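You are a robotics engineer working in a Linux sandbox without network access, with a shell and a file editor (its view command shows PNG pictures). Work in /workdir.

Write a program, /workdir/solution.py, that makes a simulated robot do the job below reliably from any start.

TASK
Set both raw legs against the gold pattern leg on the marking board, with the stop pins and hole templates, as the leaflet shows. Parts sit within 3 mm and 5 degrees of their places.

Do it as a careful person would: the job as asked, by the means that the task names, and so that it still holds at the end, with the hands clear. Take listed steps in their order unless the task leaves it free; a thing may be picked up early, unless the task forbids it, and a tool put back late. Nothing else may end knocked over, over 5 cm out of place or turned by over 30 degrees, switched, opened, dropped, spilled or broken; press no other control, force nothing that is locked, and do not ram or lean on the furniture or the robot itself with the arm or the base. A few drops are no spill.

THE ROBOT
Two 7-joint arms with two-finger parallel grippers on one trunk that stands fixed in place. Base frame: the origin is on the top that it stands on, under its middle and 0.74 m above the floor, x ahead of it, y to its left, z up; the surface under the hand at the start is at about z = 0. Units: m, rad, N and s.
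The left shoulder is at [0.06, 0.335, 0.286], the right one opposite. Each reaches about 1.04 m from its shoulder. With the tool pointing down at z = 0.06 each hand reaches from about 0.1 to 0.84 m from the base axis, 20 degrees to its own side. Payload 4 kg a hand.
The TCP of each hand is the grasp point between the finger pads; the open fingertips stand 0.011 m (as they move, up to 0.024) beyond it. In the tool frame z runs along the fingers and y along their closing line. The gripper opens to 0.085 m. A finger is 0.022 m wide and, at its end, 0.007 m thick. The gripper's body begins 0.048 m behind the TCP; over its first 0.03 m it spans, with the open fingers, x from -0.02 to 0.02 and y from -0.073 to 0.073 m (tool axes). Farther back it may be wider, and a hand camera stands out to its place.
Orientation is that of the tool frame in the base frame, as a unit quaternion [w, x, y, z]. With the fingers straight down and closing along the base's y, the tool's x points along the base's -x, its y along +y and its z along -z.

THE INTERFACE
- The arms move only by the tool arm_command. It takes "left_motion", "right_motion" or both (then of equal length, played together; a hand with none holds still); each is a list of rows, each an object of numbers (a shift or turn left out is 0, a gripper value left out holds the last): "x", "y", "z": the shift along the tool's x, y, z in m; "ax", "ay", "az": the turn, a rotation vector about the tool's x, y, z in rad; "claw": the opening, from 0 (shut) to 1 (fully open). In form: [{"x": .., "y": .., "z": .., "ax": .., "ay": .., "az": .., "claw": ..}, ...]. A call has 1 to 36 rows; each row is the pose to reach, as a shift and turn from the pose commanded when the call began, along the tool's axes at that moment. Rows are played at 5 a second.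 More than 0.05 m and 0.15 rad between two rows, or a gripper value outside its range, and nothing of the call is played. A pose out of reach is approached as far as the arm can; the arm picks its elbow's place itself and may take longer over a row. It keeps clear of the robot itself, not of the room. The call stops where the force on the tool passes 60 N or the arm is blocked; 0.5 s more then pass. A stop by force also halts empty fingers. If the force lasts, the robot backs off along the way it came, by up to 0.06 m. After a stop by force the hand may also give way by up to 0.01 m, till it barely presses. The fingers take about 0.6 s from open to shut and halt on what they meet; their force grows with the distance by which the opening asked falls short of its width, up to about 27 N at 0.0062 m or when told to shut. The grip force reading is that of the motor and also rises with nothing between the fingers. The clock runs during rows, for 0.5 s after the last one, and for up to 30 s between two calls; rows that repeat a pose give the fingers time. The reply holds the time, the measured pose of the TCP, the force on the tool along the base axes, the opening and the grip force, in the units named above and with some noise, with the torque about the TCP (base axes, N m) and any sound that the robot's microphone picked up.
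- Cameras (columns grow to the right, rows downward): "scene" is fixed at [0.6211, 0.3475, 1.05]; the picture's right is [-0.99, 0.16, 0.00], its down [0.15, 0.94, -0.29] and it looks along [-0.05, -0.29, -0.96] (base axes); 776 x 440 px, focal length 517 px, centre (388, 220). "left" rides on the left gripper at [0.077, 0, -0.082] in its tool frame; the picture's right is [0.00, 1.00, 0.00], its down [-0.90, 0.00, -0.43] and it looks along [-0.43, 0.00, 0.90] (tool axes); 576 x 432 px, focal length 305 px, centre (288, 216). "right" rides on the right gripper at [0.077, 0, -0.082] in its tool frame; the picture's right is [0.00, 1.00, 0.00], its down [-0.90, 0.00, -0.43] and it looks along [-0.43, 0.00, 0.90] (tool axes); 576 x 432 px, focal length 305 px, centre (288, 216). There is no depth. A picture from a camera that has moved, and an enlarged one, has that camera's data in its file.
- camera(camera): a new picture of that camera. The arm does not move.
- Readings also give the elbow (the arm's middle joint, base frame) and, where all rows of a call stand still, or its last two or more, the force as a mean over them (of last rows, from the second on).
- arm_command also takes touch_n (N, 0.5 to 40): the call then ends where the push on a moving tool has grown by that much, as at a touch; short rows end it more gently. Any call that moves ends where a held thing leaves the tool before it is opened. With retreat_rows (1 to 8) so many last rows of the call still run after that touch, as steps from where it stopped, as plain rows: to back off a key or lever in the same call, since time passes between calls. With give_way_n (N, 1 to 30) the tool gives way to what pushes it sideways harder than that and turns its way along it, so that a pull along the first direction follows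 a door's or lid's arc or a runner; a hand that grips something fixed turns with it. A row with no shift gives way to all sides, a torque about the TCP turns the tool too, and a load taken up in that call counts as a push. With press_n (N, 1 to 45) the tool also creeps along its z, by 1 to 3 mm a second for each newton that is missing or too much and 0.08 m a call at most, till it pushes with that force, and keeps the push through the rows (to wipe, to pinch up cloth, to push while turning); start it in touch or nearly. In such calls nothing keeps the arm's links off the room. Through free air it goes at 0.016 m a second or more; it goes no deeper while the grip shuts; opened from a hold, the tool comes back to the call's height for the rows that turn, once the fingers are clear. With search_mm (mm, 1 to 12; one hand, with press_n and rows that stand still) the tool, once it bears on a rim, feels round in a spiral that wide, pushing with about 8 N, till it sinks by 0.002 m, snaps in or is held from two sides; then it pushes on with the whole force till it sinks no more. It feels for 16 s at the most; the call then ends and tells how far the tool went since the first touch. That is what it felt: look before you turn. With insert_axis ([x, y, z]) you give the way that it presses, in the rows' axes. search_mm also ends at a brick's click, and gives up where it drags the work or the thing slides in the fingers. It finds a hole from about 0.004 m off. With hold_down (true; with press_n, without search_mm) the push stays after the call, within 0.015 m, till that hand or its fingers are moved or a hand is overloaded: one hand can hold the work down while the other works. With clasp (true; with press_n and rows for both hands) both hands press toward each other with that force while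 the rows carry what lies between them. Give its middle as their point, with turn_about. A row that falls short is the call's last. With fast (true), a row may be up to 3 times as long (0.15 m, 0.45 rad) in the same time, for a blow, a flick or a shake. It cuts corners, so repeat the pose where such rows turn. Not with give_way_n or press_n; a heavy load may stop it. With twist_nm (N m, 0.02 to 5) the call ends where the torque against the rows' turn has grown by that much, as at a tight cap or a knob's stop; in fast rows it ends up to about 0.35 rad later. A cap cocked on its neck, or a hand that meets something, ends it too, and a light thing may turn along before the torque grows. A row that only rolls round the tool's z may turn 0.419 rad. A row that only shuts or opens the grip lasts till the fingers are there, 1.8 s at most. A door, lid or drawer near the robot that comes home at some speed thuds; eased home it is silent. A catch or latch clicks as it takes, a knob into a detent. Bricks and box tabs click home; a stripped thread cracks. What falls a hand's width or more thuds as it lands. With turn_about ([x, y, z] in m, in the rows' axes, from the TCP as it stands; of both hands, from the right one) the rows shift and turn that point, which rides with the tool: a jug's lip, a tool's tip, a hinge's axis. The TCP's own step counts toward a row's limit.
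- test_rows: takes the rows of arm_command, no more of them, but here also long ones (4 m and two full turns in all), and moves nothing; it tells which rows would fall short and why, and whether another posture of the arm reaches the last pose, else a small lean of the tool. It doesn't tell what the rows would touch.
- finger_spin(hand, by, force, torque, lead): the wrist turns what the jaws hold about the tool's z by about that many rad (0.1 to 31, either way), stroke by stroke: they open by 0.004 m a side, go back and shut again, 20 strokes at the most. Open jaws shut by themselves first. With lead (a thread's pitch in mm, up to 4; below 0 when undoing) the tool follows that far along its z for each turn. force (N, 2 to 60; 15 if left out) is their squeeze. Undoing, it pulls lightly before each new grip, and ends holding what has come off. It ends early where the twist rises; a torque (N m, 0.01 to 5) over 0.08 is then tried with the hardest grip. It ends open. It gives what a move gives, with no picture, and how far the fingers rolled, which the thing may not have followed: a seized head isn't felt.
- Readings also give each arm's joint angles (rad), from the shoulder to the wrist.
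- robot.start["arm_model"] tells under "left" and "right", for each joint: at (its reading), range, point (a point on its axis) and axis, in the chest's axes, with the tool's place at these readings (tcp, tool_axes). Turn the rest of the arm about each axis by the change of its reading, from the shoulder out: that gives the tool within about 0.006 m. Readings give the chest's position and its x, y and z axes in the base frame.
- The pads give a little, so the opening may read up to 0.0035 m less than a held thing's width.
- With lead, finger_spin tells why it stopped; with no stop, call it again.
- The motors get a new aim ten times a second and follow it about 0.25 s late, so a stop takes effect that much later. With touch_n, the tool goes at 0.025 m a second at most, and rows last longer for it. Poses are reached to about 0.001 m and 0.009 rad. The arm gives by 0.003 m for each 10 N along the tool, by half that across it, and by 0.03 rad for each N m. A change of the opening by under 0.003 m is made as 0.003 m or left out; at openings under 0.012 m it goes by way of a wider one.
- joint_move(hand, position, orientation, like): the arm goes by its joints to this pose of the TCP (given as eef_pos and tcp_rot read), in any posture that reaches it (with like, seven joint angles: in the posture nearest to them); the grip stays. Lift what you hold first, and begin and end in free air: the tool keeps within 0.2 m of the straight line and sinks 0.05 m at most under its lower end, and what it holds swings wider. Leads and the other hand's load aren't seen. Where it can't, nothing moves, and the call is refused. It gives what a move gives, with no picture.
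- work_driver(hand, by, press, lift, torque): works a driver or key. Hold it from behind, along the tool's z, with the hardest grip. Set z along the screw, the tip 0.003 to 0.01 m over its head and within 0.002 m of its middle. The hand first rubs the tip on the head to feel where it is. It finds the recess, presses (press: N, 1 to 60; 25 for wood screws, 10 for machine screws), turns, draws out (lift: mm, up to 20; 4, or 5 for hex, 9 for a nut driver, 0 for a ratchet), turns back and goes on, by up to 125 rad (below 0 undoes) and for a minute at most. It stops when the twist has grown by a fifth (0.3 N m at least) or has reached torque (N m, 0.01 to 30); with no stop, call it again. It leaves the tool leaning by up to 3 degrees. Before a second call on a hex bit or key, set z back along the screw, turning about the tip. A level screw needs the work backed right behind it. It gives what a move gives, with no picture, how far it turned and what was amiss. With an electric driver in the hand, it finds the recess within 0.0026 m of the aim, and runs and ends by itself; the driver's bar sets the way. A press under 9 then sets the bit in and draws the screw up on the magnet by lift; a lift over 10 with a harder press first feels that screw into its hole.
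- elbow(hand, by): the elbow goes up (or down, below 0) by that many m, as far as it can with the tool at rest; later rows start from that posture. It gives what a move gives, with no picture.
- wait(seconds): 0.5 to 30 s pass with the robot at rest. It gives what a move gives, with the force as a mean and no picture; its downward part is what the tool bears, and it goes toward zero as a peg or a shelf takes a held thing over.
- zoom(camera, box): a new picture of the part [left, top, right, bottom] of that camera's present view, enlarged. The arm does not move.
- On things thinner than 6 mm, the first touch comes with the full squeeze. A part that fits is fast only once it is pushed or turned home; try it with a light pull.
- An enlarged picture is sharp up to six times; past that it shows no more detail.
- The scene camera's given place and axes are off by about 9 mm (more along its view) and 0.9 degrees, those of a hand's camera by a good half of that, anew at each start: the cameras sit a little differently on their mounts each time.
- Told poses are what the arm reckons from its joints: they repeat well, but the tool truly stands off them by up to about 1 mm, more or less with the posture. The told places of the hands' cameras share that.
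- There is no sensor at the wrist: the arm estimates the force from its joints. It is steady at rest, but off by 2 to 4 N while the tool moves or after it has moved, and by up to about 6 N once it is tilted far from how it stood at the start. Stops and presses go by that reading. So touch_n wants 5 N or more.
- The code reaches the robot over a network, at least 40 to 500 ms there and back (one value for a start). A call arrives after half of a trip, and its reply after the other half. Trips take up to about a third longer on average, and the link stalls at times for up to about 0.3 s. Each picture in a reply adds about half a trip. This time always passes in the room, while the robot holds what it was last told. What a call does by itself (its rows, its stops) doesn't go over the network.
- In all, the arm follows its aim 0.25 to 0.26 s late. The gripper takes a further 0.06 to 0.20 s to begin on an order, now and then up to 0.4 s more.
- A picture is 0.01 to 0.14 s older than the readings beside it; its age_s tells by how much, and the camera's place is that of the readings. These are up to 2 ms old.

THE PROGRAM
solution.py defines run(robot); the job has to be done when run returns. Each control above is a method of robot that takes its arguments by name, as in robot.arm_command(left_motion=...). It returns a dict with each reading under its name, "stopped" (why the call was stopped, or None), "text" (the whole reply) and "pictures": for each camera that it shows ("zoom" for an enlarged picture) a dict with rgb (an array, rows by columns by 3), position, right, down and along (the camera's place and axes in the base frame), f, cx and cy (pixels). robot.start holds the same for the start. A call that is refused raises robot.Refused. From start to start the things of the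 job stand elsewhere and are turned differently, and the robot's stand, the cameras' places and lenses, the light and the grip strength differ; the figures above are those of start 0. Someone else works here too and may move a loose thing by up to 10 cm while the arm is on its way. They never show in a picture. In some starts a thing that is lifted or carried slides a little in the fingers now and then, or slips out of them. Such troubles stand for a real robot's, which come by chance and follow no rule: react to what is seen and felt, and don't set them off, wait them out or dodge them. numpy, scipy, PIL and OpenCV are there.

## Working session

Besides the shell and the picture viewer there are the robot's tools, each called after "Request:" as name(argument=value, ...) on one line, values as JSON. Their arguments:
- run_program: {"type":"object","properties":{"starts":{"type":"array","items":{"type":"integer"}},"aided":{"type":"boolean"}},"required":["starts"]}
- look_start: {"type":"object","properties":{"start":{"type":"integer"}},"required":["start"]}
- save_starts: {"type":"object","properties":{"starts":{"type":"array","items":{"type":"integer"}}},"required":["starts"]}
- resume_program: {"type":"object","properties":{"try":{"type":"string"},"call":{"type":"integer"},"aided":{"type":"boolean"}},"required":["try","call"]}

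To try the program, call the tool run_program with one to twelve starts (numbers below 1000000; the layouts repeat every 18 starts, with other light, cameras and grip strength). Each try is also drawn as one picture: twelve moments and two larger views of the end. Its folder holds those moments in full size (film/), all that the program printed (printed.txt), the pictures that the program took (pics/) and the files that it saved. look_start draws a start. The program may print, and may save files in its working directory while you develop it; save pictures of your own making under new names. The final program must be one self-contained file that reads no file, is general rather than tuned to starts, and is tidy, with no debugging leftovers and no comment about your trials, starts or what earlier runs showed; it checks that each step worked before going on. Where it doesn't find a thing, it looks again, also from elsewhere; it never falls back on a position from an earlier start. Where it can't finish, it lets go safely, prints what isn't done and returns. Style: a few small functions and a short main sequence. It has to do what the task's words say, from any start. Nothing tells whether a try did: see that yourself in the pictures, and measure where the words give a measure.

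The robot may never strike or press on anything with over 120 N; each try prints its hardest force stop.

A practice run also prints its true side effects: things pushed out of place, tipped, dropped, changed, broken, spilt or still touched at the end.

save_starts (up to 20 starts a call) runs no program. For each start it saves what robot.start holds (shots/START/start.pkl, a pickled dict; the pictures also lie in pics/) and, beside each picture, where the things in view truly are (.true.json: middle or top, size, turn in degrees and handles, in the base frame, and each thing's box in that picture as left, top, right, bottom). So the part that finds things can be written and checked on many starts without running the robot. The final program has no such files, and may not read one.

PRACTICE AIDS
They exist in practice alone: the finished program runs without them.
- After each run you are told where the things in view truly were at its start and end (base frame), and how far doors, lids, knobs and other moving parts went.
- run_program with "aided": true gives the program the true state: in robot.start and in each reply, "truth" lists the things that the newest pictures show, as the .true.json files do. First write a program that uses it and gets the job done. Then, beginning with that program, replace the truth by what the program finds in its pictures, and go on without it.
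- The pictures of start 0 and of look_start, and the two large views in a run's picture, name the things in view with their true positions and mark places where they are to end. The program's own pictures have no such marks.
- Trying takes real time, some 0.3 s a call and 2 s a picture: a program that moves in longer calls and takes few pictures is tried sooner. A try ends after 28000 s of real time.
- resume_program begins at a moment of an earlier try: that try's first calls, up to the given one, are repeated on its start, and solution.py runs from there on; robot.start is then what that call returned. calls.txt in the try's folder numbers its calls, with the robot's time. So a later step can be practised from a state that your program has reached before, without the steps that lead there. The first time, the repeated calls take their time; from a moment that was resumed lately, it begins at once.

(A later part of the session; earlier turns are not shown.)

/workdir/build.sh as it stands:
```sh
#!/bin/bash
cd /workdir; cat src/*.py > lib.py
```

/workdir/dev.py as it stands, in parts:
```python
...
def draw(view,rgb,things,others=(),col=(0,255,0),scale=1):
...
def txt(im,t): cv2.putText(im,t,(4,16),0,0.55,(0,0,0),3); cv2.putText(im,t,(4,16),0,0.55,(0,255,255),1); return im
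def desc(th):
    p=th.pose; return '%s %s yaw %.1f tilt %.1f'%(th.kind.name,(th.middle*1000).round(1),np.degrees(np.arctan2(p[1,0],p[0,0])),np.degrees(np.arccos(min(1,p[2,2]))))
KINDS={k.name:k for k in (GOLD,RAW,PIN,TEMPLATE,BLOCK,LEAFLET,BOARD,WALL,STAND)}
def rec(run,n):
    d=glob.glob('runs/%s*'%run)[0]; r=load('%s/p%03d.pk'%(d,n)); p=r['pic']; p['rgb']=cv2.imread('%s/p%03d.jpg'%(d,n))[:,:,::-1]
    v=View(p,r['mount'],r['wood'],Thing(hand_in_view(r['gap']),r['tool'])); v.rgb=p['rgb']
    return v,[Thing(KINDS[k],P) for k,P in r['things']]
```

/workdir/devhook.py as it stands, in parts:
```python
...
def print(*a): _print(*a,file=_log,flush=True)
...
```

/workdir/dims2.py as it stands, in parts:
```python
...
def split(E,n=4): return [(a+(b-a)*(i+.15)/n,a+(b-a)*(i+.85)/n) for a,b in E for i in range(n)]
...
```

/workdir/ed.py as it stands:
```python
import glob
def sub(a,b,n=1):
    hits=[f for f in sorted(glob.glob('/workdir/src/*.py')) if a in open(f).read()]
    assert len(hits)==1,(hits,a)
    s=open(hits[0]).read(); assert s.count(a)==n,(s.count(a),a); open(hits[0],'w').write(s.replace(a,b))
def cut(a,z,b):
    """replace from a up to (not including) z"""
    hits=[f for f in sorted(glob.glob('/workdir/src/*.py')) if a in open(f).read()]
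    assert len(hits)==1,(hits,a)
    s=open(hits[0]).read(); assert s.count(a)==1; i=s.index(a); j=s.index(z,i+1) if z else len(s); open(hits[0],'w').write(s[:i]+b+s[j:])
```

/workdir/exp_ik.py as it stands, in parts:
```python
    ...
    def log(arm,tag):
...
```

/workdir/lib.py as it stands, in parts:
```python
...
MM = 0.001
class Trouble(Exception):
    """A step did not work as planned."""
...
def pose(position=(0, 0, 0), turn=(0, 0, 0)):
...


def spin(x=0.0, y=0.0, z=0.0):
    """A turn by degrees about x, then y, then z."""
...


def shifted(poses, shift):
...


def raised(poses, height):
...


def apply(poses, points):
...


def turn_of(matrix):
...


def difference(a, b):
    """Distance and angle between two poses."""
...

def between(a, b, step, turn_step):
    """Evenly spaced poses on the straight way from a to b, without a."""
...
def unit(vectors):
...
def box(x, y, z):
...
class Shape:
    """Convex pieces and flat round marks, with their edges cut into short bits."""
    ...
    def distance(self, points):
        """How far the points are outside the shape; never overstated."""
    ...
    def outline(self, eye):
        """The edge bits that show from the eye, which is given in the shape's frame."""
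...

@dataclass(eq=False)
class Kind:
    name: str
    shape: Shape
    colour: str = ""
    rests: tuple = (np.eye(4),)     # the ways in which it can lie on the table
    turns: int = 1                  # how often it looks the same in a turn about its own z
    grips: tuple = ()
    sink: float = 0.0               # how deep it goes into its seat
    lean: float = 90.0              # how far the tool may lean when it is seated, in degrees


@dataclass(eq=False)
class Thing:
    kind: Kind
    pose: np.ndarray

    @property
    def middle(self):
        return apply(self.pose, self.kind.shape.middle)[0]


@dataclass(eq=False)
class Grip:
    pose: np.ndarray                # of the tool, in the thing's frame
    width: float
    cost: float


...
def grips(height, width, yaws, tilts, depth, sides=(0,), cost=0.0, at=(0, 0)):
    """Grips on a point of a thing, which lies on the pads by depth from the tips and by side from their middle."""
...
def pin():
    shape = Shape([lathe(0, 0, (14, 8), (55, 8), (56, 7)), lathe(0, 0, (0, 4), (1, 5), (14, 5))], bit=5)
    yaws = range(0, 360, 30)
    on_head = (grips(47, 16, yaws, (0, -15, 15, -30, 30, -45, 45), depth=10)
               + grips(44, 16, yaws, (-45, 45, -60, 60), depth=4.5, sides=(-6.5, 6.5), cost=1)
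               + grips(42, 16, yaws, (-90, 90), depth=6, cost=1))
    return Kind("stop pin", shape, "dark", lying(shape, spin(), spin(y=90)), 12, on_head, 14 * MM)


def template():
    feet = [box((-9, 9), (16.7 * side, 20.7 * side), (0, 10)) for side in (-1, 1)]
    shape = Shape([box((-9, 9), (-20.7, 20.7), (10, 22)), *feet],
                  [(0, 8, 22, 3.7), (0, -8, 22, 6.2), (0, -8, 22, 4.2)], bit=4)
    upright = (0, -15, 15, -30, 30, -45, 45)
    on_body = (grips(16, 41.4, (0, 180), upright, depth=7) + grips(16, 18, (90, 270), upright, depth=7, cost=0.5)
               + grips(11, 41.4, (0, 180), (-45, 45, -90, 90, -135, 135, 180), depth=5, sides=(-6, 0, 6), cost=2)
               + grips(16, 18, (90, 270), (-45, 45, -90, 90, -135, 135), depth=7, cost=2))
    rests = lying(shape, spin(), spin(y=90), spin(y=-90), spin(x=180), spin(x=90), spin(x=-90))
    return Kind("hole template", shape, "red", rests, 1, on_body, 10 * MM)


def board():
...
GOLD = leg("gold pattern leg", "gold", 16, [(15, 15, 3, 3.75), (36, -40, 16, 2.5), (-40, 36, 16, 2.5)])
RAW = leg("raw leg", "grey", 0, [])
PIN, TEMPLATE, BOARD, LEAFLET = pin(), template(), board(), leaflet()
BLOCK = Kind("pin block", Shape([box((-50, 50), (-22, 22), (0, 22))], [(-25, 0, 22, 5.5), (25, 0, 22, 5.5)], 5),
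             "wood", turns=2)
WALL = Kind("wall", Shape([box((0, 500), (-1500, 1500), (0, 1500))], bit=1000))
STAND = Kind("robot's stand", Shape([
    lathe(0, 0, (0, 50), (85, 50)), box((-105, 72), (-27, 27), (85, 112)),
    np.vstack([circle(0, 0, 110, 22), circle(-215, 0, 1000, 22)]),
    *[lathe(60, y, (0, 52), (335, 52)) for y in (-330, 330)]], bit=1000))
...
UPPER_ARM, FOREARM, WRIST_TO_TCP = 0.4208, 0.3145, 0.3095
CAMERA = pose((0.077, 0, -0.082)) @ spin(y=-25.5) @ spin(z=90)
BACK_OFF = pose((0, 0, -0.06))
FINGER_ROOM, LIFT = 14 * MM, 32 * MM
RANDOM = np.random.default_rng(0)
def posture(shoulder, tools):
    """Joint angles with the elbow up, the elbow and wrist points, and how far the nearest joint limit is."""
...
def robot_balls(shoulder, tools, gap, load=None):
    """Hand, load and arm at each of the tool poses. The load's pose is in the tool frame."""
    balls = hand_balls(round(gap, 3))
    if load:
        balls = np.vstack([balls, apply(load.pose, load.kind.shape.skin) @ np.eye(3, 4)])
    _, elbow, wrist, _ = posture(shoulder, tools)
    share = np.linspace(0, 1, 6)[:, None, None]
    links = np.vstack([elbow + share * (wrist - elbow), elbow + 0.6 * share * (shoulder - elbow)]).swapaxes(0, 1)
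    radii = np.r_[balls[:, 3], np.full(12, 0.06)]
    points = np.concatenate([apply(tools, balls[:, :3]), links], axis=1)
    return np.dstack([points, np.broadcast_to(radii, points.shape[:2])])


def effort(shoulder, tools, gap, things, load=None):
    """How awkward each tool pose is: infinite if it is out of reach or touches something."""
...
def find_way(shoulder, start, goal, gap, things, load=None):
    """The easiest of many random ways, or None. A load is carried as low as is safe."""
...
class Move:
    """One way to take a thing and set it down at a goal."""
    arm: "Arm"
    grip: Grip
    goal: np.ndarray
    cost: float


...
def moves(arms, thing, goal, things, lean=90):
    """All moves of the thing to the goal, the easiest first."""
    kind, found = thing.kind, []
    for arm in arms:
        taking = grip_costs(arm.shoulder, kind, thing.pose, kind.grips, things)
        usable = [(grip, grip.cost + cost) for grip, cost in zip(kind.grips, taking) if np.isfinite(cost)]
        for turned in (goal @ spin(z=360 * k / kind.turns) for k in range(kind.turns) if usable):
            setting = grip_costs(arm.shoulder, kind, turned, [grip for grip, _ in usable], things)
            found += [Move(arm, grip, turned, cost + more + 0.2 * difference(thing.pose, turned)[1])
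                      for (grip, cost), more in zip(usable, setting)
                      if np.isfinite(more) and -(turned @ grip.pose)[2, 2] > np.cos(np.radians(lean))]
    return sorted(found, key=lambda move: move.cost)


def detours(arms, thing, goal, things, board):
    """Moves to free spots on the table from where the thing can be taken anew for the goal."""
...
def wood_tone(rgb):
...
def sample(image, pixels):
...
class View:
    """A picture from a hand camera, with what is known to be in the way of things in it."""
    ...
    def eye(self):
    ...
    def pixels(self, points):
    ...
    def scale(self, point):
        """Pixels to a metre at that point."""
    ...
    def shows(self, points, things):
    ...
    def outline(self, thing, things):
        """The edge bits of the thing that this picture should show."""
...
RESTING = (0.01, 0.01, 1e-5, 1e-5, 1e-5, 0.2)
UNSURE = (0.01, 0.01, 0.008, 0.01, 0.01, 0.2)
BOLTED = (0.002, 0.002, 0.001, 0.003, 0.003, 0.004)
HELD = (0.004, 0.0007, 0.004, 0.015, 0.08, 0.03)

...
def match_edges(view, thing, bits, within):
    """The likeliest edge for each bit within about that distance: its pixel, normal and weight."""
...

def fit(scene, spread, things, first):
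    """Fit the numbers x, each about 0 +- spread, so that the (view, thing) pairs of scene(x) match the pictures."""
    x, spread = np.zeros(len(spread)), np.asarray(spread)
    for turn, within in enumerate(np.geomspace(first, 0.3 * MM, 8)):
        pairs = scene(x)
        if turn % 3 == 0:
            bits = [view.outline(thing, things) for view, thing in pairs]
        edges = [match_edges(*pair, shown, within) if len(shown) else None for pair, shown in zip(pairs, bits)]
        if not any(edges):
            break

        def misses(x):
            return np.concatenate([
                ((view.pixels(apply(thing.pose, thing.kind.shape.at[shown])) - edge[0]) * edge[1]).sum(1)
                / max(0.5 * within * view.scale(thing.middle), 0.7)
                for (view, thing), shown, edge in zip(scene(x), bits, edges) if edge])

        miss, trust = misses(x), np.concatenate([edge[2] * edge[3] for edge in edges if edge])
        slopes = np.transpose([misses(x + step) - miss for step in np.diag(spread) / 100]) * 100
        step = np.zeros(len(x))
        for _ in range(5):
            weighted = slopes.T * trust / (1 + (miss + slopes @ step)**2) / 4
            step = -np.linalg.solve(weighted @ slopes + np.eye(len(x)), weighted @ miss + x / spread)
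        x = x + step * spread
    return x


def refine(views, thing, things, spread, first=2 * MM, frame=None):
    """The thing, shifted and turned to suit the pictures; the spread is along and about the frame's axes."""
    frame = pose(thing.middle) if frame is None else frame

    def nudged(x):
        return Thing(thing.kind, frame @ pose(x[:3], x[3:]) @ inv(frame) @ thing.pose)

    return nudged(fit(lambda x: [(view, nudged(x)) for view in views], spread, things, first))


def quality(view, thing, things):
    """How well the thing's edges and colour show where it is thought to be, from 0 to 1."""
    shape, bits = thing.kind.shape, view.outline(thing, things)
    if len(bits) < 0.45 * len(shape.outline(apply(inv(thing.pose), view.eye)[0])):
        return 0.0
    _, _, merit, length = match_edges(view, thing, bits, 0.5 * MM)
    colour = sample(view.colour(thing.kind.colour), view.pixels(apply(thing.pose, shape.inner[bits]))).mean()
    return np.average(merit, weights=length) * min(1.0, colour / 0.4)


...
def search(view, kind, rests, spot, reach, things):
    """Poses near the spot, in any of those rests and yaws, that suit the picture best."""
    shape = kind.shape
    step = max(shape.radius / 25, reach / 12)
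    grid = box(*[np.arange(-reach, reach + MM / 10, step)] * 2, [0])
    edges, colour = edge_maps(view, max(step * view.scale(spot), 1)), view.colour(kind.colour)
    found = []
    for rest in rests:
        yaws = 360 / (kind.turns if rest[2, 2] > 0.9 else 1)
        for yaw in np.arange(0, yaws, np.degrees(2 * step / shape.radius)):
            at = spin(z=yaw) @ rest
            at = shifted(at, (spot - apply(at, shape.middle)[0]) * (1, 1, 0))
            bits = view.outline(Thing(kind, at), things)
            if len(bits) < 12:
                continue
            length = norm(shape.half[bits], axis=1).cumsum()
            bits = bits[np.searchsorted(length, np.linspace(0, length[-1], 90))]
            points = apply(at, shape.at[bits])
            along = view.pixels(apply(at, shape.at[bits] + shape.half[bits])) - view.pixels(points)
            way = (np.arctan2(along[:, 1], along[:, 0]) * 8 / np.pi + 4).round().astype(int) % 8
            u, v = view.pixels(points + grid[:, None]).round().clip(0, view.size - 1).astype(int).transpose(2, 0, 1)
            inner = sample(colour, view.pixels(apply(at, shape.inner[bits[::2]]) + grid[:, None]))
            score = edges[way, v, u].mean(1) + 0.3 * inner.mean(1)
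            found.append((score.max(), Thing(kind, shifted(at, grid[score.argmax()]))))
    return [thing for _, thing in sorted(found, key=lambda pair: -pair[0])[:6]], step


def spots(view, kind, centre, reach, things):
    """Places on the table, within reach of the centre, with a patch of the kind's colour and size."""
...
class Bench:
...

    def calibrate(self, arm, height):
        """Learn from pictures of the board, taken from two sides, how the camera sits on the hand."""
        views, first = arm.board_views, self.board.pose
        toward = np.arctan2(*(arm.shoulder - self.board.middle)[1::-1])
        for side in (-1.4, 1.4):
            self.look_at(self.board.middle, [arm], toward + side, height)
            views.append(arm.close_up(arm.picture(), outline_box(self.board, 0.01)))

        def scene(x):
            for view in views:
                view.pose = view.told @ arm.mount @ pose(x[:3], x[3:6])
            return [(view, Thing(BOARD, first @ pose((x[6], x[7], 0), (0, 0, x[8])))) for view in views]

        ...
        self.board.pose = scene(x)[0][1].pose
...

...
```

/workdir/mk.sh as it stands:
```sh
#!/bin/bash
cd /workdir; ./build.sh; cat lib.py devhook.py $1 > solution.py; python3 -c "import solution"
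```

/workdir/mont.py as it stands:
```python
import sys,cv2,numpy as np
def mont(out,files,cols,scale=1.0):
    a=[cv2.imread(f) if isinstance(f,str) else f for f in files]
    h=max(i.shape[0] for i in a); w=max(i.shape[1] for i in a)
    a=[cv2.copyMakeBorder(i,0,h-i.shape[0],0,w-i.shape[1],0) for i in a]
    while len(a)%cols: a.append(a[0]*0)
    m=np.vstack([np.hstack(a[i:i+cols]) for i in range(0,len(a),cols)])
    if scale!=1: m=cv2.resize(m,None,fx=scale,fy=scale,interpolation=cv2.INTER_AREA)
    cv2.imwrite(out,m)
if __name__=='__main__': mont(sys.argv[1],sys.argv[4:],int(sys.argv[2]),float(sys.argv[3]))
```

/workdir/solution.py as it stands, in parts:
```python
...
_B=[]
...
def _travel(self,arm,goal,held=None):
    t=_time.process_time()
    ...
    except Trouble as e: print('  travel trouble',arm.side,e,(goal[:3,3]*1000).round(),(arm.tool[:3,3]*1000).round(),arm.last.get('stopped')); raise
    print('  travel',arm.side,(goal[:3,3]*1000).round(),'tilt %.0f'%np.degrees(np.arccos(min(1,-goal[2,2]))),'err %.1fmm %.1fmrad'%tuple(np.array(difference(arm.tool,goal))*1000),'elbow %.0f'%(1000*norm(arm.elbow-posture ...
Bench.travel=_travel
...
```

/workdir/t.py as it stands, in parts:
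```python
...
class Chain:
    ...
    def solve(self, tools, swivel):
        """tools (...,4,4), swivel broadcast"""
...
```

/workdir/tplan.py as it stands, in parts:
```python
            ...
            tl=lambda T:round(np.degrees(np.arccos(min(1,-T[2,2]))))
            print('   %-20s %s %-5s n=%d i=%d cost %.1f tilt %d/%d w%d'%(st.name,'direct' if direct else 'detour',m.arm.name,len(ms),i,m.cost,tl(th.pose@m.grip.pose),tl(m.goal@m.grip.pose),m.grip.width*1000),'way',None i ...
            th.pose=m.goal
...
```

```bash
cd /workdir
grep -h "identify hole template.*OK" runs/01[124]_*/log.txt -H | cut -c1-190
cat > t4.py <<'EOF'
from dev import *
import re
out=[]
for f in sorted(glob.glob('runs/01[124]_*/log.txt')):
    run=f.split('/')[1]
    for l in open(f):
        m=re.match(r'\s+identify hole template \[(.*?)\] p\d+/(\d+) OK',l)
        if not m: continue
        v,th=rec(run+'/',int(m[2])) if 0 else rec(run,int(m[2])); spot=np.array(m[1].split(),float)*MM
        kind=TEMPLATE; reach=0.012+kind.shape.radius/3
        c,step=search(v,kind,kind.rests,spot,reach,th)
        r=[refine([v],x,th,RESTING,step) for x in c]; q=[quality(v,x,th) for x in r]
        b=r[int(np.argmax(q))]
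        P=apply(b.pose,np.array([(0,8,22),(0,-8,22),(0,-13.2,22),(0,17,22)])*MM)
        print(run,m[2],'%.2f'%max(q),sample(v.image,v.pixels(P)[None])[0].round(2).tolist())
        out.append(txt(draw(v,v.rgb,[b],th),'%.2f'%max(q)))
mont('v/a.png',[cv2.resize(o,None,fx=.6,fy=.6,interpolation=cv2.INTER_AREA) for o in out],5)
EOF
python3 t4.py
```

```text
runs/012_start16/log.txt:  identify hole template [ 417. -498.   11.] p11/17 OK ('0.72', 'hole template [ 416.6 -489.4   11. ] yaw 43.6 tilt 0.0') [0.72 0.72 0.62 0.62 0.47 0.47]
runs/012_start16/log.txt:  identify hole template [ 310. -581.   11.] p26/34 OK ('0.82', 'hole template [ 315.3 -569.1   11. ] yaw 152.7 tilt 0.0') [0.82 0.82 0.72 0.72 0.51 0.51]
runs/012_start5/log.txt:  identify hole template [131. -43.  11.] p24/28 OK ('0.71', 'hole template [120.9 -43.5  11. ] yaw -75.5 tilt 0.0') [0.71 0.58 0.58 0.58 0.55 0.52]
runs/012_start5/log.txt:  identify hole template [146.  65.  11.] p24/29 OK ('0.70', 'hole template [148.9  72.6  11. ] yaw 147.2 tilt 0.0') [0.7  0.7  0.68 0.68 0.46 0.42]
runs/012_start9/log.txt:  identify hole template [ 479. -348.   11.] p11/21 OK ('0.71', 'hole template [ 485.6 -357.5   11. ] yaw 27.7 tilt 0.0') [0.71 0.71 0.61 0.48 0.43 0.38]
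runs/012_start9/log.txt:  identify hole template [ 295. -351.   11.] p29/34 OK ('0.68', 'hole template [ 286.5 -355.9   11. ] yaw 118.4 tilt 0.0') [0.68 0.67 0.61 0.61 0.5  0.5 ]
runs/014_start9/log.txt:  identify hole template [ 479. -349.   11.] p11/20 OK ('0.70', 'hole template [ 485.6 -357.2   11. ] yaw 27.8 tilt 0.0') [0.7  0.69 0.6  0.6  0.44 0.26]
runs/014_start9/log.txt:  identify hole template [ 296. -351.   11.] p28/33 OK ('0.64', 'hole template [ 286.2 -356.    11. ] yaw 118.5 tilt 0.0') [0.64 0.64 0.59 0.59 0.5  0.5 ]
012_start16 17 0.71 [[0.3799999952316284, -0.1899999976158142, 0.4099999964237213], [-1.7799999713897705, 0.5899999737739563, 0.019999999552965164], [0.41999998688697815, -0.1599999964237213, -0.20000000298023224], [-0.0, 0.4699999988079071, -0.07000000029802322]]
012_start16 34 0.75 [[0.41999998688697815, -0.1899999976158142, 0.28999999165534973], [-1.5399999618530273, 0.38999998569488525, -0.11999999731779099], [0.5799999833106995, -0.1899999976158142, -0.20999999344348907], [0.14000000059604645, 0.33000001311302185, -0.11999999731779099]]
012_start5 28 0.67 [[0.6000000238418579, -0.07000000029802322, 0.6399999856948853], [-0.8700000047683716, -0.05999999865889549, -0.10000000149011612], [1.0, -0.20999999344348907, -0.27000001072883606], [0.3700000047683716, 0.3199999928474426, -0.15000000596046448]]
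012_start5 29 0.68 [[0.49000000953674316, -0.1599999964237213, 0.4300000071525574], [-1.5, 0.05999999865889549, -0.15000000596046448], [0.7599999904632568, -0.1899999976158142, -0.2800000011920929], [0.30000001192092896, 0.25, -0.17000000178813934]]
012_start9 21 0.66 [[0.4300000071525574, -0.05999999865889549, 0.7900000214576721], [-1.9700000286102295, 0.3499999940395355, -0.18000000715255737], [0.4300000071525574, -0.14000000059604645, -0.20000000298023224], [0.009999999776482582, 0.5199999809265137, -0.05999999865889549]]
012_start9 34 0.57 [[-1.2200000286102295, -0.09000000357627869, -0.30000001192092896], [0.47999998927116394, -0.07000000029802322, 0.6200000047683716], [0.4000000059604645, 0.23000000417232513, -0.15000000596046448], [0.4099999964237213, 0.2199999988079071, -0.17000000178813934]]
014_start9 20 0.69 [[0.4300000071525574, -0.05000000074505806, 0.800000011920929], [-2.0799999237060547, 0.28999999165534973, -0.019999999552965164], [0.4300000071525574, -0.1599999964237213, -0.1899999976158142], [0.009999999776482582, 0.5299999713897705, -0.07999999821186066]]
014_start9 33 0.58 [[-1.2100000381469727, -0.18000000715255737, -0.23999999463558197], [0.47999998927116394, -0.05999999865889549, 0.6100000143051147], [0.4000000059604645, 0.23999999463558197, -0.15000000596046448], [0.4000000059604645, 0.2199999988079071, -0.18000000715255737]]
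```

View /workdir/v/a.png

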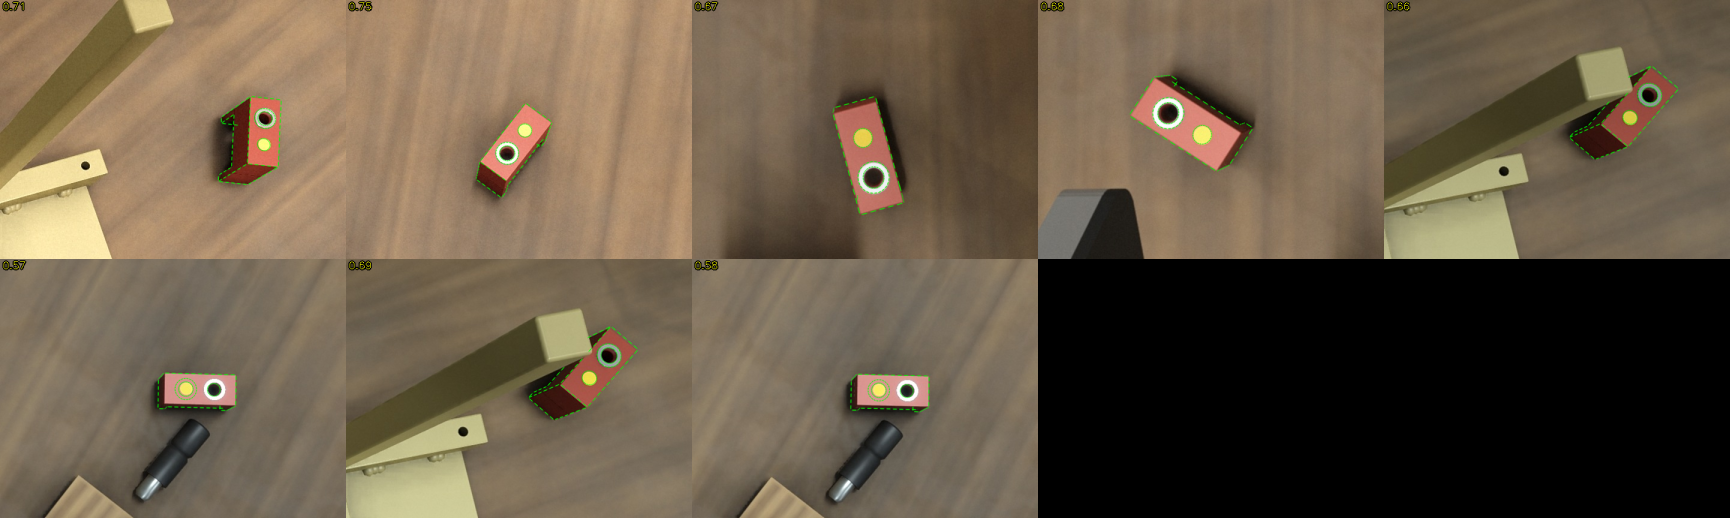

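```bash
cd /workdir && cp -r src src_ctx2 && python3 - <<'EOF'
from ed import *
# things
sub('''    lean: float = 90.0              # how far the tool may lean when it is seated, in degrees
''','''    lean: float = 90.0              # how far the tool may lean when it is seated, in degrees
    ends: tuple = ((0, 0, 0),) * 2  # a light and a dark point, by which its ends are told apart
''')
sub('''12, on_head, 14 * MM)''','''12, on_head, 14 * MM,
                ends=((0, 0, 7), (0, 0, 49)))''')
sub('''rests, 1, on_body, 10 * MM)''','''rests, 1, on_body, 10 * MM, ends=((0, 8, 22), (0, -8, 22)))''')
sub('''grips(16, 18, (90, 270), upright, depth=7, cost=0.5)''','''grips(17, 18, (90, 270), upright, depth=5, cost=0.5)''')
cut('''@dataclass
class Step:''',None,'''@dataclass(eq=False)
class Step:
    name: str
    kind: Kind
    place: np.ndarray               # in the board's frame, whose x points to the leaflet
    bias: tuple = (0, 0, 0)         # mm off the place, away from other parts and toward the chamfers


def place(x, y, z, yaw=0):
    return pose(np.array([x, y, z]) * MM) @ spin(z=yaw)


STEPS = [Step("gold pattern leg", GOLD, place(-44.4, -44.4, 16, 180)),
         Step("left raw leg", RAW, place(-44.4, 51.6, 16, 90), (-0.6, 0.6, 0)),
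         Step("far raw leg", RAW, place(51.6, -44.4, 16, -90), (0.6, -0.6, 0)),
         Step("left stop pin", PIN, place(12.05, 80.2, 2), (0.6, 0, 0)),
         Step("far stop pin", PIN, place(80.2, 12.05, 2), (0, 0.6, 0)),
         Step("near hole template", TEMPLATE, place(-80.4, 3.6, 22, 180)),
         Step("right hole template", TEMPLATE, place(3.6, -80.4, 22, 90))]
''')
sub('''    @property
    def middle(self):
        return apply(self.pose, self.kind.shape.middle)[0]
''','''    @property
    def middle(self):
        return apply(self.pose, self.kind.shape.middle)[0]

    @property
    def skin(self):
        return apply(self.pose, self.kind.shape.skin)

    def moved(self, motion):
        return Thing(self.kind, motion @ self.pose)
''')
# planning
sub('''    arm: "Arm"
    grip: Grip''','''    arm: "Arm"
    thing: Thing
    grip: Grip''')
sub('Move(arm, grip, turned,','Move(arm, thing, grip, turned,')
sub('''balls = np.vstack([balls, apply(load.pose, load.kind.shape.skin) @ np.eye(3, 4)])''','''balls = np.vstack([balls, load.skin @ np.eye(3, 4)])''')
sub('''radii = np.r_[balls[:, 3], np.full(12, 0.06)]''','''radii = np.r_[balls[:, 3], np.linspace(0.1, 0.06, 6), np.linspace(0.1, 0.07, 6)]''')
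# vision
cut('''def fit(scene''','''def quality(''','''def fit(scene, spread, things, first):
    """Fit the numbers x, each about 0 +- spread, so that the (view, thing) pairs of scene(x) match the pictures."""
    x, spread = np.zeros(len(spread)), np.asarray(spread)
    bits = [view.outline(thing, things) for view, thing in scene(x)]
    for within in np.geomspace(first, 0.3 * MM, 8) if any(map(len, bits)) else ():
        edges = [match_edges(*pair, shown, within) if len(shown) else None for pair, shown in zip(scene(x), bits)]

        def misses(x):
            return np.concatenate([
                ((view.pixels(apply(thing.pose, thing.kind.shape.at[shown])) - edge[0]) * edge[1]).sum(1)
                / max(0.5 * within * view.scale(thing.middle), 0.7)
                for (view, thing), shown, edge in zip(scene(x), bits, edges) if edge])

        miss, trust = misses(x), np.concatenate([edge[2] * edge[3] for edge in edges if edge])
        slopes = np.transpose([misses(x + step) - miss for step in np.diag(spread) / 100]) * 100
        step = np.zeros(len(x))
        for _ in range(5):
            weighted = slopes.T * trust / (1 + (miss + slopes @ step)**2) / 4
            step = -np.linalg.solve(weighted @ slopes + np.eye(len(x)), weighted @ miss + x / spread)
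        x = x + step * spread
    return x


def offset(views, group, things, spread, first, frame):
    """The motion that brings the group of things to where the pictures show it, spread along the frame's axes."""
    def motion(x):
        return frame @ pose(x[:3], x[3:]) @ inv(frame)

    def scene(x):
        shift = motion(x)
        return [(view, thing.moved(shift)) for view in views for thing in group]

    return motion(fit(scene, spread, things, first))


def refine(views, thing, things, spread, first=2 * MM):
    return thing.moved(offset(views, [thing], things, spread, first, pose(thing.middle)))


def right_way_round(view, thing):
    """From -1 to 1: whether the thing's light end shows lighter than its dark end."""
    light, dark = sample(view.image, view.pixels(apply(thing.pose, np.array(thing.kind.ends) * MM)))[:, 0]
    return np.clip(light - dark, -1, 1)


''')
sub('''    return [thing for _, thing in sorted(found, key=lambda pair: -pair[0])[:6]], step
''','''    best = [thing for _, thing in sorted(found, key=lambda pair: -pair[0])[:5]]
    return best + [thing.moved(pose(thing.middle) @ spin(z=180) @ pose(-thing.middle)) for thing in best[:3]], step
''')
sub('''BOLTED = (0.002, 0.002, 0.001, 0.003, 0.003, 0.004)
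HELD = (0.004, 0.0007, 0.004, 0.015, 0.08, 0.03)''','''ASKEW = (0.003, 0.003, 0.003, 0.05, 0.05, 0.05)
BOLTED = (0.003, 0.003, 0.002, 0.004, 0.004, 0.005)
HELD = (0.004, 0.002, 0.004, 0.015, 0.06, 0.03)''')
EOF
cat > src/50_arm.py <<'EOF'


# ---------------------------------------------------------------- one arm

class Arm:
    def __init__(self, robot, side):
        self.robot, self.side = robot, side
        points = np.array(robot.start["arm_model"][side]["point"]) + robot.start["chest position"]
        self.shoulder = np.r_[points[0, :2], points[1, 2]]
        self.mount, self.wood = np.eye(4), wood_tone(robot.start["pictures"][side]["rgb"])
        self.load = None            # what the fingers hold, with its pose in the tool frame
        self.parked = False
        self.read(robot.start)

    def read(self, reply):
        turn = Rotation.from_quat(np.roll(reply[f"{self.side}_tcp_rot"], -1)).as_rotvec()
        self.tool = pose(reply[f"{self.side}_eef_pos"], turn)
        self.gap, self.elbow = reply[f"{self.side}_finger_gap"], np.array(reply[f"{self.side}_elbow"])
        self.upper_twist = reply[f"{self.side}_joint angles"][2]

    def call(self, control, **arguments):
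        """Use a control of the robot; tell whether it ran to its end."""
        try:
            reply = control(**arguments)
        except self.robot.Refused:
            return False
        self.read(reply)
        return not reply["stopped"]

    def play(self, rows, **options):
        self.parked = False
        return self.call(self.robot.arm_command, **{f"{self.side}_motion": rows}, **options)

    def follow(self, way, **options):
        """Go through the poses and come to rest, with the elbow kept up; tell whether nothing stopped the hand."""
        for part in np.array_split(way, len(way) // 14 + 1):
            steps = inv(self.tool) @ np.vstack([part, part[[-1, -1]]])
            rows = [dict(zip(("x", "y", "z", "ax", "ay", "az"), map(float, np.r_[step[:3, 3], turn_of(step)])))
                    for step in steps]
            if not self.play(rows, **options):
                return False
            if not options and norm(self.elbow - posture(self.shoulder, self.tool[None])[1]) > 0.07:
                self.call(self.robot.elbow, hand=self.side, by=0.3)
        return True

    def slide(self, goal, step=0.01, **options):
        return self.follow(between(self.tool, goal, step, 0.05), **options)

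    def set_gap(self, gap):
        self.play([{"claw": float(np.clip(gap / 0.085, 0, 1))}] * 3)

    def straighten(self, tool):
        """Bring the arm, in free air, to that pose in the posture that the plans count on."""
        signs = (-1, 1, 1, 1, 1, 1, 1) if self.side == "left" else (1, 1, -1, 1, -1, 1, -1)
        like = posture(self.shoulder, tool[None])[0][0] * signs
        turn = np.roll(Rotation.from_matrix(tool[:3, :3]).as_quat(), 1)
        self.call(self.robot.joint_move, hand=self.side, position=tool[:3, 3].tolist(), orientation=turn.tolist(),
                  like=like.tolist())

    def body(self):
        """The arm where it is now, as something for the other arm to keep clear of."""
        wrist = apply(self.tool, (0, 0, -WRIST_TO_TCP))[0]
        cube = box(*[(-0.05, 0.05)] * 3)
        links = [np.vstack([a + cube, b + cube]) for a, b in [(self.shoulder, self.elbow), (self.elbow, wrist)]]
        hand = apply(self.tool, box((-0.05, 0.1), (-0.075, 0.075), (-0.36, 0.025)))
        return Thing(Kind("arm", Shape([piece / MM for piece in links + [hand]], bit=1000)), np.eye(4))

    def view_of(self, picture):
        return View(picture, self.mount, self.wood, Thing(hand_in_view(round(self.gap, 3)), self.tool))

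    def picture(self):
        return self.view_of(self.robot.camera(camera=self.side)["pictures"][self.side])

    def close_up(self, view, points, spare):
        """An enlarged picture of those points of the view, with so much to spare around them."""
        pixels, spare = view.pixels(points).clip(0, view.size), spare * view.scale(points.mean(0))
        low, high = pixels.min(0) - spare, pixels.max(0) + spare
        half = view.size / 2 * np.clip(((high - low) / view.size).max(), 1 / 6, 1)
        middle = ((low + high) / 2).clip(half, view.size - half)
        frame = np.r_[middle - half, middle + half].round().astype(int).tolist()
        return self.view_of(self.robot.zoom(camera=self.side, box=frame)["pictures"]["zoom"])

    def pictures(self, *things):
        """The whole view, and a close one of the lower parts of the things."""
        view, points = self.picture(), np.vstack([thing.skin for thing in things])
        return [view, self.close_up(view, points[points[:, 2] < points[:, 2].min() + 0.09], 0.012)]
EOF
cat > src/60_bench.py <<'EOF'


# ---------------------------------------------------------------- finding things

SURE = 0.45
LOOKOUTS = [(0.2, 0), (0, -0.3), (0, 0.3), (-0.15, -0.2), (0.05, -0.45), (-0.1, 0.2), (0.1, 0.4), (-0.1, 0)]


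class Bench:
    """The two arms and what is known of the things around them."""

    def __init__(self, robot):
        self.arms = [Arm(robot, "left"), Arm(robot, "right")]
        self.wanted = {LEAFLET: 1, GOLD: 1, RAW: 2, BLOCK: 1, TEMPLATE: 2, PIN: 2}
        self.things = [Thing(STAND, np.eye(4))]
        self.board = None
        self.seated = {}

    def besides(self, thing):
        return [other for other in self.things if other is not thing]

    def loose(self):
        return [thing for thing in self.things if thing.kind in self.wanted and thing not in self.seated.values()]

    def missing(self, kind):
        return self.wanted[kind] > sum(thing.kind is kind for thing in self.things)

    def other(self, arm):
        return self.arms[arm is self.arms[0]]

    def travel(self, arm, *goals):
        """Move the hand, with what it holds, clear of everything to the first goal that it can get to."""
        things = self.things + [self.other(arm).body()]
        free = np.array(goals)[np.isfinite(effort(arm.shoulder, np.array(goals), arm.gap, things, arm.load))]
        for goal in free[:8]:
            way = find_way(arm.shoulder, arm.tool, goal, arm.gap, things, arm.load)
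            if way is not None:
                break
        else:
            raise Trouble("there is no free way")
        if not arm.follow(way[:0:-2][::-1]) or difference(arm.tool, goal)[0] > 0.01:
            raise Trouble("the arm did not get there")
        if not arm.load and goal[2, 3] > 0.31 and abs(arm.upper_twist) > 0.6:
            arm.straighten(goal)

    def park(self, arm):
        """Fold the arm up, as far to its own side as there is room."""
        if not arm.parked:
            self.travel(arm, *[pose(arm.shoulder) @ spin(z=heading) @ pose((0.25, 0, 0.15)) @ spin(x=180)
                               for heading in np.sign(arm.shoulder[1]) * np.arange(90, -31, -15)])
            arm.parked = True

    def look_at(self, point, arms=None, side=None, height=0.43):
        """Bring a camera to that height over the point, if wished from that side; return its arm."""
        turns = np.array([spin(180, tilt, yaw) for tilt, yaw in product(range(-30, 61, 15), range(0, 360, 20))])
        cameras = turns @ CAMERA
        sights = cameras[:, :3, 2]
        lengths = height / -np.minimum(sights[:, 2], -0.1)
        tools = shifted(turns, point - lengths[:, None] * sights - cameras[:, :3, 3])
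        wish = unit(np.r_[(0, 0) if side is None else -0.6 * np.array([np.cos(side), np.sin(side)]), -1])
        costs = {arm: effort(arm.shoulder, tools, 0.085, self.things) + 3 * norm(sights - wish, axis=1)
                 + norm(tools[:, :3, 3] - arm.shoulder, axis=1) + 0.15 * norm(turn_of(inv(arm.tool) @ tools), axis=1)
                 + 0.3 * arm.parked for arm in arms or self.arms}
        arm = min(costs, key=lambda arm: costs[arm].min())
        if self.board:
            self.park(self.other(arm))
        self.travel(arm, *tools[np.argsort(costs[arm])[:40:2]])
        return arm

    def has_room(self, thing):
        others = [other for other in self.things if (thing.kind, other.kind) != (PIN, BLOCK) and other.kind is not WALL]
        return all(norm(thing.middle - other.middle) > 0.012
                   and other.kind.shape.distance(apply(inv(other.pose), thing.skin)).min() > -4 * MM for other in others)

    def identify(self, arm, view, kind, spot, rests):
        """The thing of that kind near the spot, or None."""
        reach = 0.012 + kind.shape.radius / 3
        close = arm.close_up(view, spot[None], kind.shape.radius + reach)
        candidates, step = search(close, kind, rests, spot, reach, self.things)
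        fitted = [refine([close], thing, self.things, RESTING if self.board else UNSURE, step) for thing in candidates]
        marks = {thing: quality(close, thing, self.things) for thing in fitted if self.has_room(thing)}
        return max((thing for thing in marks if marks[thing] > SURE), default=None,
                   key=lambda thing: marks[thing] + 0.15 * right_way_round(close, thing))

    def locate(self, views, thing):
        """Measure anew where a loose thing is, or forget it if it is gone; tell whether it is there."""
        found = refine(views, thing, self.things, RESTING if thing.skin[:, 2].min() < MM else ASKEW, 3 * MM)
        if max(quality(view, found, self.besides(thing)) for view in views) < SURE:
            self.things.remove(thing)
        thing.pose = found.pose
        return thing in self.things

    def on_bench(self, kind, spot):
        x, y, _ = apply(inv(self.board.pose), spot)[0]
        return (0.15 < x < 0.45 if kind is LEAFLET else -0.4 < x < 0.33) and abs(y) < 0.62

    def detect(self, arm, centre):
        """Bring what is known of the things around the centre up to date with the arm's camera."""
        view = arm.picture()
        for thing in self.loose():
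            if view.shows(thing.skin, self.besides(thing)).mean() > 0.8:
                self.locate([view], thing)
        for kind in filter(self.missing, self.wanted):
            places = [(spot, kind.rests) for spot in spots(view, kind, centre, 0.4, self.things) if self.on_bench(kind, spot)]
            if kind is PIN:
                places = [(hole, [pose((0, 0, 0.008))]) for block in self.things if block.kind is BLOCK
                          for hole in apply(block.pose, [(-0.025, 0, 0.03), (0.025, 0, 0.03)])] + places
            for spot, rests in places[:7]:
                if self.missing(kind) and view.shows(spot[None], self.things)[0]:
                    self.things += filter(None, [self.identify(arm, view, kind, spot, rests)])

    def survey(self, first):
        """Look at the first point, and then over the bench from ever other sides till every thing is found."""
        centres = [first, *apply(self.board.pose, np.array(2 * LOOKOUTS) @ np.eye(2, 3))]
        for turn, centre in enumerate(centres):
            with suppress(Trouble):
                self.detect(self.look_at(centre, side=None if turn < 4 else RANDOM.uniform(0, 7)), centre)
            if not any(map(self.missing, self.wanted)):
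                return
        self.wanted.update({kind: 0 for kind in (LEAFLET, BLOCK) if self.missing(kind)})

    def find_board(self):
        for arm in self.arms:
            arm.slide(raised(arm.tool, max(0.37 - arm.tool[2, 3], 0)), 0.025)
            arm.straighten(pose(arm.tool[:3, 3]) @ spin(x=180))
        arm = self.arms[0]
        for x, y in [(0.38, 0.0), (0.45, 0.1), (0.3, 0.2), (0.35, -0.1)]:
            view = self.look_at(np.array([x, y, 0]), [arm], side=np.pi / 2).picture()
            for spot in spots(view, BOARD, np.array([0.4, 0, 0]), 0.5, self.things)[:2]:
                self.board = self.identify(arm, view, BOARD, spot, BOARD.rests)
                if self.board:
                    self.board.pose = pose(self.board.pose[:3, 3] * (1, 1, 0), turn_of(self.board.pose) * (0, 0, 1))
                    shoulders = apply(inv(self.board.pose), [arm.shoulder for arm in self.arms])
                    wall = self.board.pose @ pose((max(0.42, shoulders[:, 0].max() + 0.13), 0, 0))
                    self.things += [self.board, Thing(WALL, wall)]
                    return
        raise Trouble("the marking board is not to be seen")

    def calibrate(self, arm):
        """Learn from pictures of the board, taken from two sides, how the camera sits on the hand."""
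        views, first = [], self.board.pose
        toward = np.arctan2(*(arm.shoulder - self.board.middle)[1::-1])
        for side, height in [(-1.4, 0.45), (1.4, 0.37)]:
            self.look_at(self.board.middle, [arm], toward + side, height)
            views.append(arm.close_up(arm.picture(), self.board.skin, 0.02))

        def scene(x):
            for view in views:
                view.pose = view.told @ pose(x[:3], x[3:6])
            return [(view, Thing(BOARD, first @ pose((x[6], x[7], 0), (0, 0, x[8])))) for view in views]

        x = fit(scene, [0.004, 0.004, 0.007, 0.01, 0.01, 0.01, 0.01, 0.01, 0.02], self.things, 8 * MM)
        self.board.pose, arm.mount = scene(x)[0][1].pose, pose(x[:3], x[3:6])
EOF
cat > src/70_job.py <<'EOF'


# ---------------------------------------------------------------- the job

HOVER = 25 * MM


def choose(bench, step):
    """The easiest move of a loose part to the step's place, or else to a spot where it can be taken anew."""
    goal, parts = bench.board.pose @ step.place, [thing for thing in bench.loose() if thing.kind is step.kind]
    bias = bench.board.pose[:3, :3] @ step.bias * MM
    for direct in (True, False):
        options = [move for part in parts for move in (
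            moves(bench.arms, part, goal, bench.besides(part), step.kind.lean) if direct
            else detours(bench.arms, part, goal, bench.besides(part), bench.board))]
        for move in sorted(options, key=lambda move: move.cost)[:12]:
            start, hover = raised(move.thing.pose, LIFT), shifted(raised(move.goal, step.kind.sink + HOVER), 12 * bias * direct)
            if find_way(move.arm.shoulder, start @ move.grip.pose, hover @ move.grip.pose, move.grip.width,
                        bench.besides(move.thing), Thing(step.kind, inv(move.grip.pose))) is not None:
                return move, direct
    raise Trouble(f"no {step.kind.name} can be brought to its place")


def take(bench, move):
    """Come up to the thing in stages, looking at it before each, then grip and lift it."""
    arm, thing, grip = move.arm, move.thing, move.grip
    bench.park(bench.other(arm))
    arm.set_gap(grip.width + FINGER_ROOM)
    bench.travel(arm, thing.pose @ grip.pose @ BACK_OFF)
    for ahead in (pose((0, 0, -0.035)), np.eye(4)):
        if not bench.locate(arm.pictures(thing), thing):
            raise Trouble(f"the {thing.kind.name} is not where it was")
        if not arm.slide(thing.pose @ grip.pose @ ahead, 0.005, touch_n=10):
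            raise Trouble("the fingers met something on their way")
    arm.set_gap(0)
    if abs(arm.gap - grip.width) > 4.5 * MM:
        raise Trouble(f"the fingers missed the {thing.kind.name}")
    bench.things.remove(thing)
    arm.load = thing.moved(inv(arm.tool))
    if not arm.slide(raised(arm.tool, LIFT), 0.006):
        raise Trouble(f"the {thing.kind.name} did not come up")


def board_offset(bench, views, goal, hidden_by):
    """How the board with its seated parts shows moved in these pictures, near the goal."""
    return offset(views, [bench.board, *bench.seated.values()], bench.things + [hidden_by], BOLTED, 3 * MM, pose(goal[:3, 3]))


def sight_in(bench, arm, goal, on_board):
    """Measure how the load sits in the fingers; return the goal as the same pictures show it."""
    held = arm.load.moved(arm.tool)
    views = arm.pictures(held, Thing(held.kind, goal))
    held = held.moved(offset(views, [held], bench.things, HELD, 4 * MM, arm.tool))
    if quality(views[1], held, bench.things) < SURE:
        raise Trouble(f"the {held.kind.name} does not sit in the fingers as it should")
    arm.load = held.moved(inv(arm.tool))
    return board_offset(bench, views, goal, held) @ goal if on_board else goal


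def put(bench, move, step):
    """Carry the load to its goal and lower it by sight and touch till it is down."""
    arm, sink = move.arm, move.thing.kind.sink if step else 0
    bias = bench.board.pose[:3, :3] @ (step.bias if step else (0, 0, 0)) * MM

    def over(goal, height, aside):
        return shifted(raised(goal, height), aside * bias) @ inv(arm.load.pose)

    bench.travel(arm, over(move.goal, sink + HOVER, 12))
    for _ in range(4):
        arm.slide(over(sight_in(bench, arm, move.goal, step), sink + 8 * MM, 6), 0.005, touch_n=15)
        goal = sight_in(bench, arm, move.goal, step)
        arm.slide(over(goal, sink + 3.5 * MM, 6), 0.003, touch_n=15)
        arm.slide(over(goal, sink + 3.5 * MM, 1), 0.003, touch_n=15)
        arm.slide(over(goal, -2 * MM, 1), 0.002, touch_n=15)
        if arm.tool[2, 3] < over(goal, 3 * MM, 1)[2, 3]:
            return
        arm.slide(over(goal, sink + 12 * MM, 1), 0.005)
    raise Trouble(f"the {move.thing.kind.name} does not go down")


def let_go(bench, arm):
    """Open the fingers and back off; return what they held, if anything."""
    thing, arm.load = arm.load and arm.load.moved(arm.tool), None
    arm.set_gap(arm.gap + FINGER_ROOM + 2 * MM)
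    arm.slide(arm.tool @ BACK_OFF, 0.008)
    return thing


def check_seat(bench, arm, step, goal):
    """Look at the part that was let go; it counts as seated only if it shows at its goal."""
    part = Thing(step.kind, goal)
    views = arm.pictures(part)
    drift = board_offset(bench, views, goal, part)
    found = refine(views, part.moved(drift), bench.things, ASKEW, 3 * MM)
    if max(quality(view, found, bench.things) for view in views) > SURE:
        found = found.moved(inv(drift))
        bench.things.append(found)
        if norm(found.middle - part.middle) < 2.5 * MM and difference(found.pose, goal)[1] < np.radians(4):
            found.pose, bench.seated[step] = goal, found


def work_on(bench, step):
    """Move one part toward the step's place."""
    nearest = min((thing.middle for thing in bench.loose() if thing.kind is step.kind), default=bench.board.middle,
                  key=lambda middle: norm(middle - bench.board.middle))
    bench.survey((2 * nearest + bench.board.middle) / 3 * (1, 1, 0))
    move, direct = choose(bench, step)
    try:
        take(bench, move)
        put(bench, move, step if direct else None)
    finally:
        let_go(bench, move.arm)
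    if direct:
        check_seat(bench, move.arm, step, move.goal)
    else:
        view = move.arm.picture()
        spot = Thing(step.kind, move.goal).middle
        bench.things += filter(None, [bench.identify(move.arm, view, step.kind, spot, step.kind.rests)])


def run(robot):
    bench = Bench(robot)
    try:
        bench.find_board()
        for arm in bench.arms:
            bench.calibrate(arm)
        bench.survey(apply(bench.board.pose, (0.25, 0, 0))[0])
        for step in STEPS:
            for _ in range(5):
                if step not in bench.seated:
                    work_on(bench, step)
            if step not in bench.seated:
                raise Trouble(f"the {step.name} would not sit")
    except Trouble as trouble:
        print(f"Stopped: {trouble}. Not done:", ", ".join(step.name for step in STEPS if step not in bench.seated))
    for arm in bench.arms:
        with suppress(Trouble):
            bench.park(arm)
EOF
cat > devhook.py <<'EOF'


# ==== DEV
import pickle as _pk, time as _time, traceback as _tb
np.set_printoptions(precision=3,suppress=True,linewidth=200)
_log=open("log.txt","w") if __name__!="solution" else None
_print=print
def print(*a):
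    _print(*a,file=_log,flush=True)
    if str(a[0]).startswith('Stopped'): _print(*a)
_n=[0]; _G=[0]; _B=[]; _calls=[0]
_hv=hand_in_view
def hand_in_view(g): _G[0]=g; return _hv(g)
_vi=View.__init__
def _init(self,picture,mount,wood,hand):
    _vi(self,picture,mount,wood,hand); _n[0]+=1; self.n=_n[0]; self.rgb=picture['rgb']; _calls[0]+=1
    cv2.imwrite('p%03d.jpg'%self.n,picture['rgb'][:,:,::-1],[1,95])
    b=_B[0]
    _pk.dump(dict(pic={k:v for k,v in picture.items() if k!='rgb'},mount=mount,wood=wood,tool=hand.pose,gap=_G[0],things=[(t.kind.name,t.pose) for t in b.things],
      load=[(a.load.kind.name,a.tool@a.load.pose) for a in b.arms if a.load]),open('p%03d.pk'%self.n,'wb'))
View.__init__=_init
_bi=Bench.__init__
def _binit(self,robot): _bi(self,robot); _B.append(self)
Bench.__init__=_binit
def _desc(th):
    p=th.pose; return '%s %s yaw %.1f tilt %.1f'%(th.kind.name,(th.middle*1000).round(1),np.degrees(np.arctan2(p[1,0],p[0,0])),np.degrees(np.arccos(min(1,p[2,2]))))
def _d(a,b,m):
    return '%s mm %s deg'%(((apply(b,m)-apply(a,m))[0]*1000).round(1),np.degrees(turn_of(b@inv(a))).round(1))
_q=quality; _Q=[]; _FITS=[]
def quality(view,thing,things):
    q=_q(view,thing,things); _Q.append((q,view.n,thing)); _FITS.append((view.n,thing.kind.name,thing.pose.copy(),q)); return q
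def _qs(): return ' '.join('p%d:%.2f'%(n,q) for q,n,_ in _Q)
def _wrap(owner,name,after,before=None):
    f=getattr(owner,name) if owner else globals()[name]
    def g(*a,**k):
        _Q.clear(); t=_time.process_time(); s=before(*a) if before else None
        try: r=f(*a,**k)
        except Trouble as e: print('  !!',name,e,_qs()); raise
        after(r,s,_time.process_time()-t,*a,**k); return r
    if owner: setattr(owner,name,g)
    else: globals()[name]=g
def _ident(r,s,t,self,arm,view,kind,spot,rests):
    b=max(_Q,key=lambda e:e[0]) if _Q else None
    print('    identify',kind.name,(spot*1000).round(),'p%d/%d'%(view.n,_n[0]),'OK '+_desc(r) if r else 'no',np.round(sorted([e[0] for e in _Q])[::-1][:4],2))
_wrap(Bench,'identify',_ident)
_wrap(Bench,'locate',lambda r,s,t,self,views,th: print('    locate','ok' if r else 'LOST',_desc(th),_d(s,th.pose,th.kind.shape.middle),_qs()),lambda self,v,th:th.pose.copy())
_wrap(Bench,'travel',lambda r,s,t,self,arm,*g: print('  travel',arm.side,(arm.tool[:3,3]*1000).round(),'tilt %.0f'%np.degrees(np.arccos(min(1,-arm.tool[2,2]))),'elbow %.0f'%(1000*norm(arm.elbow-posture(arm.shoulder,arm.tool[None])[1][0])),'t',arm.last['time'],'call',_calls[0],'cpu %.1f'%t))
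_wrap(Bench,'calibrate',lambda r,s,t,self,arm: print('calib',arm.side,(arm.mount[:3,3]*1000).round(1),(turn_of(arm.mount)*1000).round(1),_desc(self.board),'wood',arm.wood.round(2)))
_rd=Arm.read
def _read(self,reply): self.last=reply; return _rd(self,reply)
Arm.read=_read
def _call(self,control,**a):
    try: reply=control(**a)
    except self.robot.Refused as e: print('    REFUSED',e); return False
    _calls[0]+=1; self.read(reply); s=self.side
    if reply['stopped'] or 'touch_n' in a or 'press_n' in a or 'claw' in a.get(s+'_motion',[{}])[0]:
        print('      #%d'%_calls[0],(self.tool[:3,3]*1000).round(1),'F',reply[s+'_force'],'gap %.1f'%(self.gap*1000),'STOP '+reply['stopped'] if reply['stopped'] else '')
    for l in reply['text'].split('\n'):
        if 'sound' in l.lower() or 'heard' in l.lower(): print('      SOUND',l)
    return not reply['stopped']
Arm.call=_call
def _ch(r,s,t,bench,step):
    m,direct=r; tl=lambda T:round(np.degrees(np.arccos(min(1,-T[2,2]))))
    print('CHOOSE',step.name,'direct' if direct else 'detour to %s'%_desc(Thing(step.kind,m.goal)),m.arm.side,_desc(m.thing),'cost %.1f tilt %d/%d w%d'%(m.cost,tl(m.thing.pose@m.grip.pose),tl(m.goal@m.grip.pose),m.grip.width*1000),'cpu %.1f'%t)
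_wrap(None,'choose',_ch)
_wrap(None,'take',lambda *a:None); _wrap(None,'put',lambda *a:None)
def _si(r,s,t,bench,arm,goal,on):
    now=arm.tool@arm.load.pose
    print('    sight load',_d(arm.tool@s,now,np.zeros(3)),'board',_d(goal,r,np.zeros(3)),'to go',_d(now,r,np.zeros(3)),_qs())
_wrap(None,'sight_in',_si,lambda bench,arm,g,o:arm.load.pose.copy())
_rf=refine; _R=[0]
def refine(views,thing,*a):
    r=_rf(views,thing,*a); _R[0]=_d(thing.pose,r.pose,thing.kind.shape.middle); return r
_wrap(None,'check_seat',lambda r,s,t,bench,arm,step,goal:print('SEAT',step.name,'YES' if step in bench.seated else 'NO',_R[0],_qs(),'goal',_desc(Thing(step.kind,goal))))
_run=run
def run(robot):
    try: _run(robot)
    except Exception as e: print(_tb.format_exc()); _print('EXC',repr(e))
    _pk.dump(_FITS,open('fits.pk','wb'))
EOF
echo > none.py; ./mk.sh none.py; wc -l lib.py
```

```text
1067 lib.py
```

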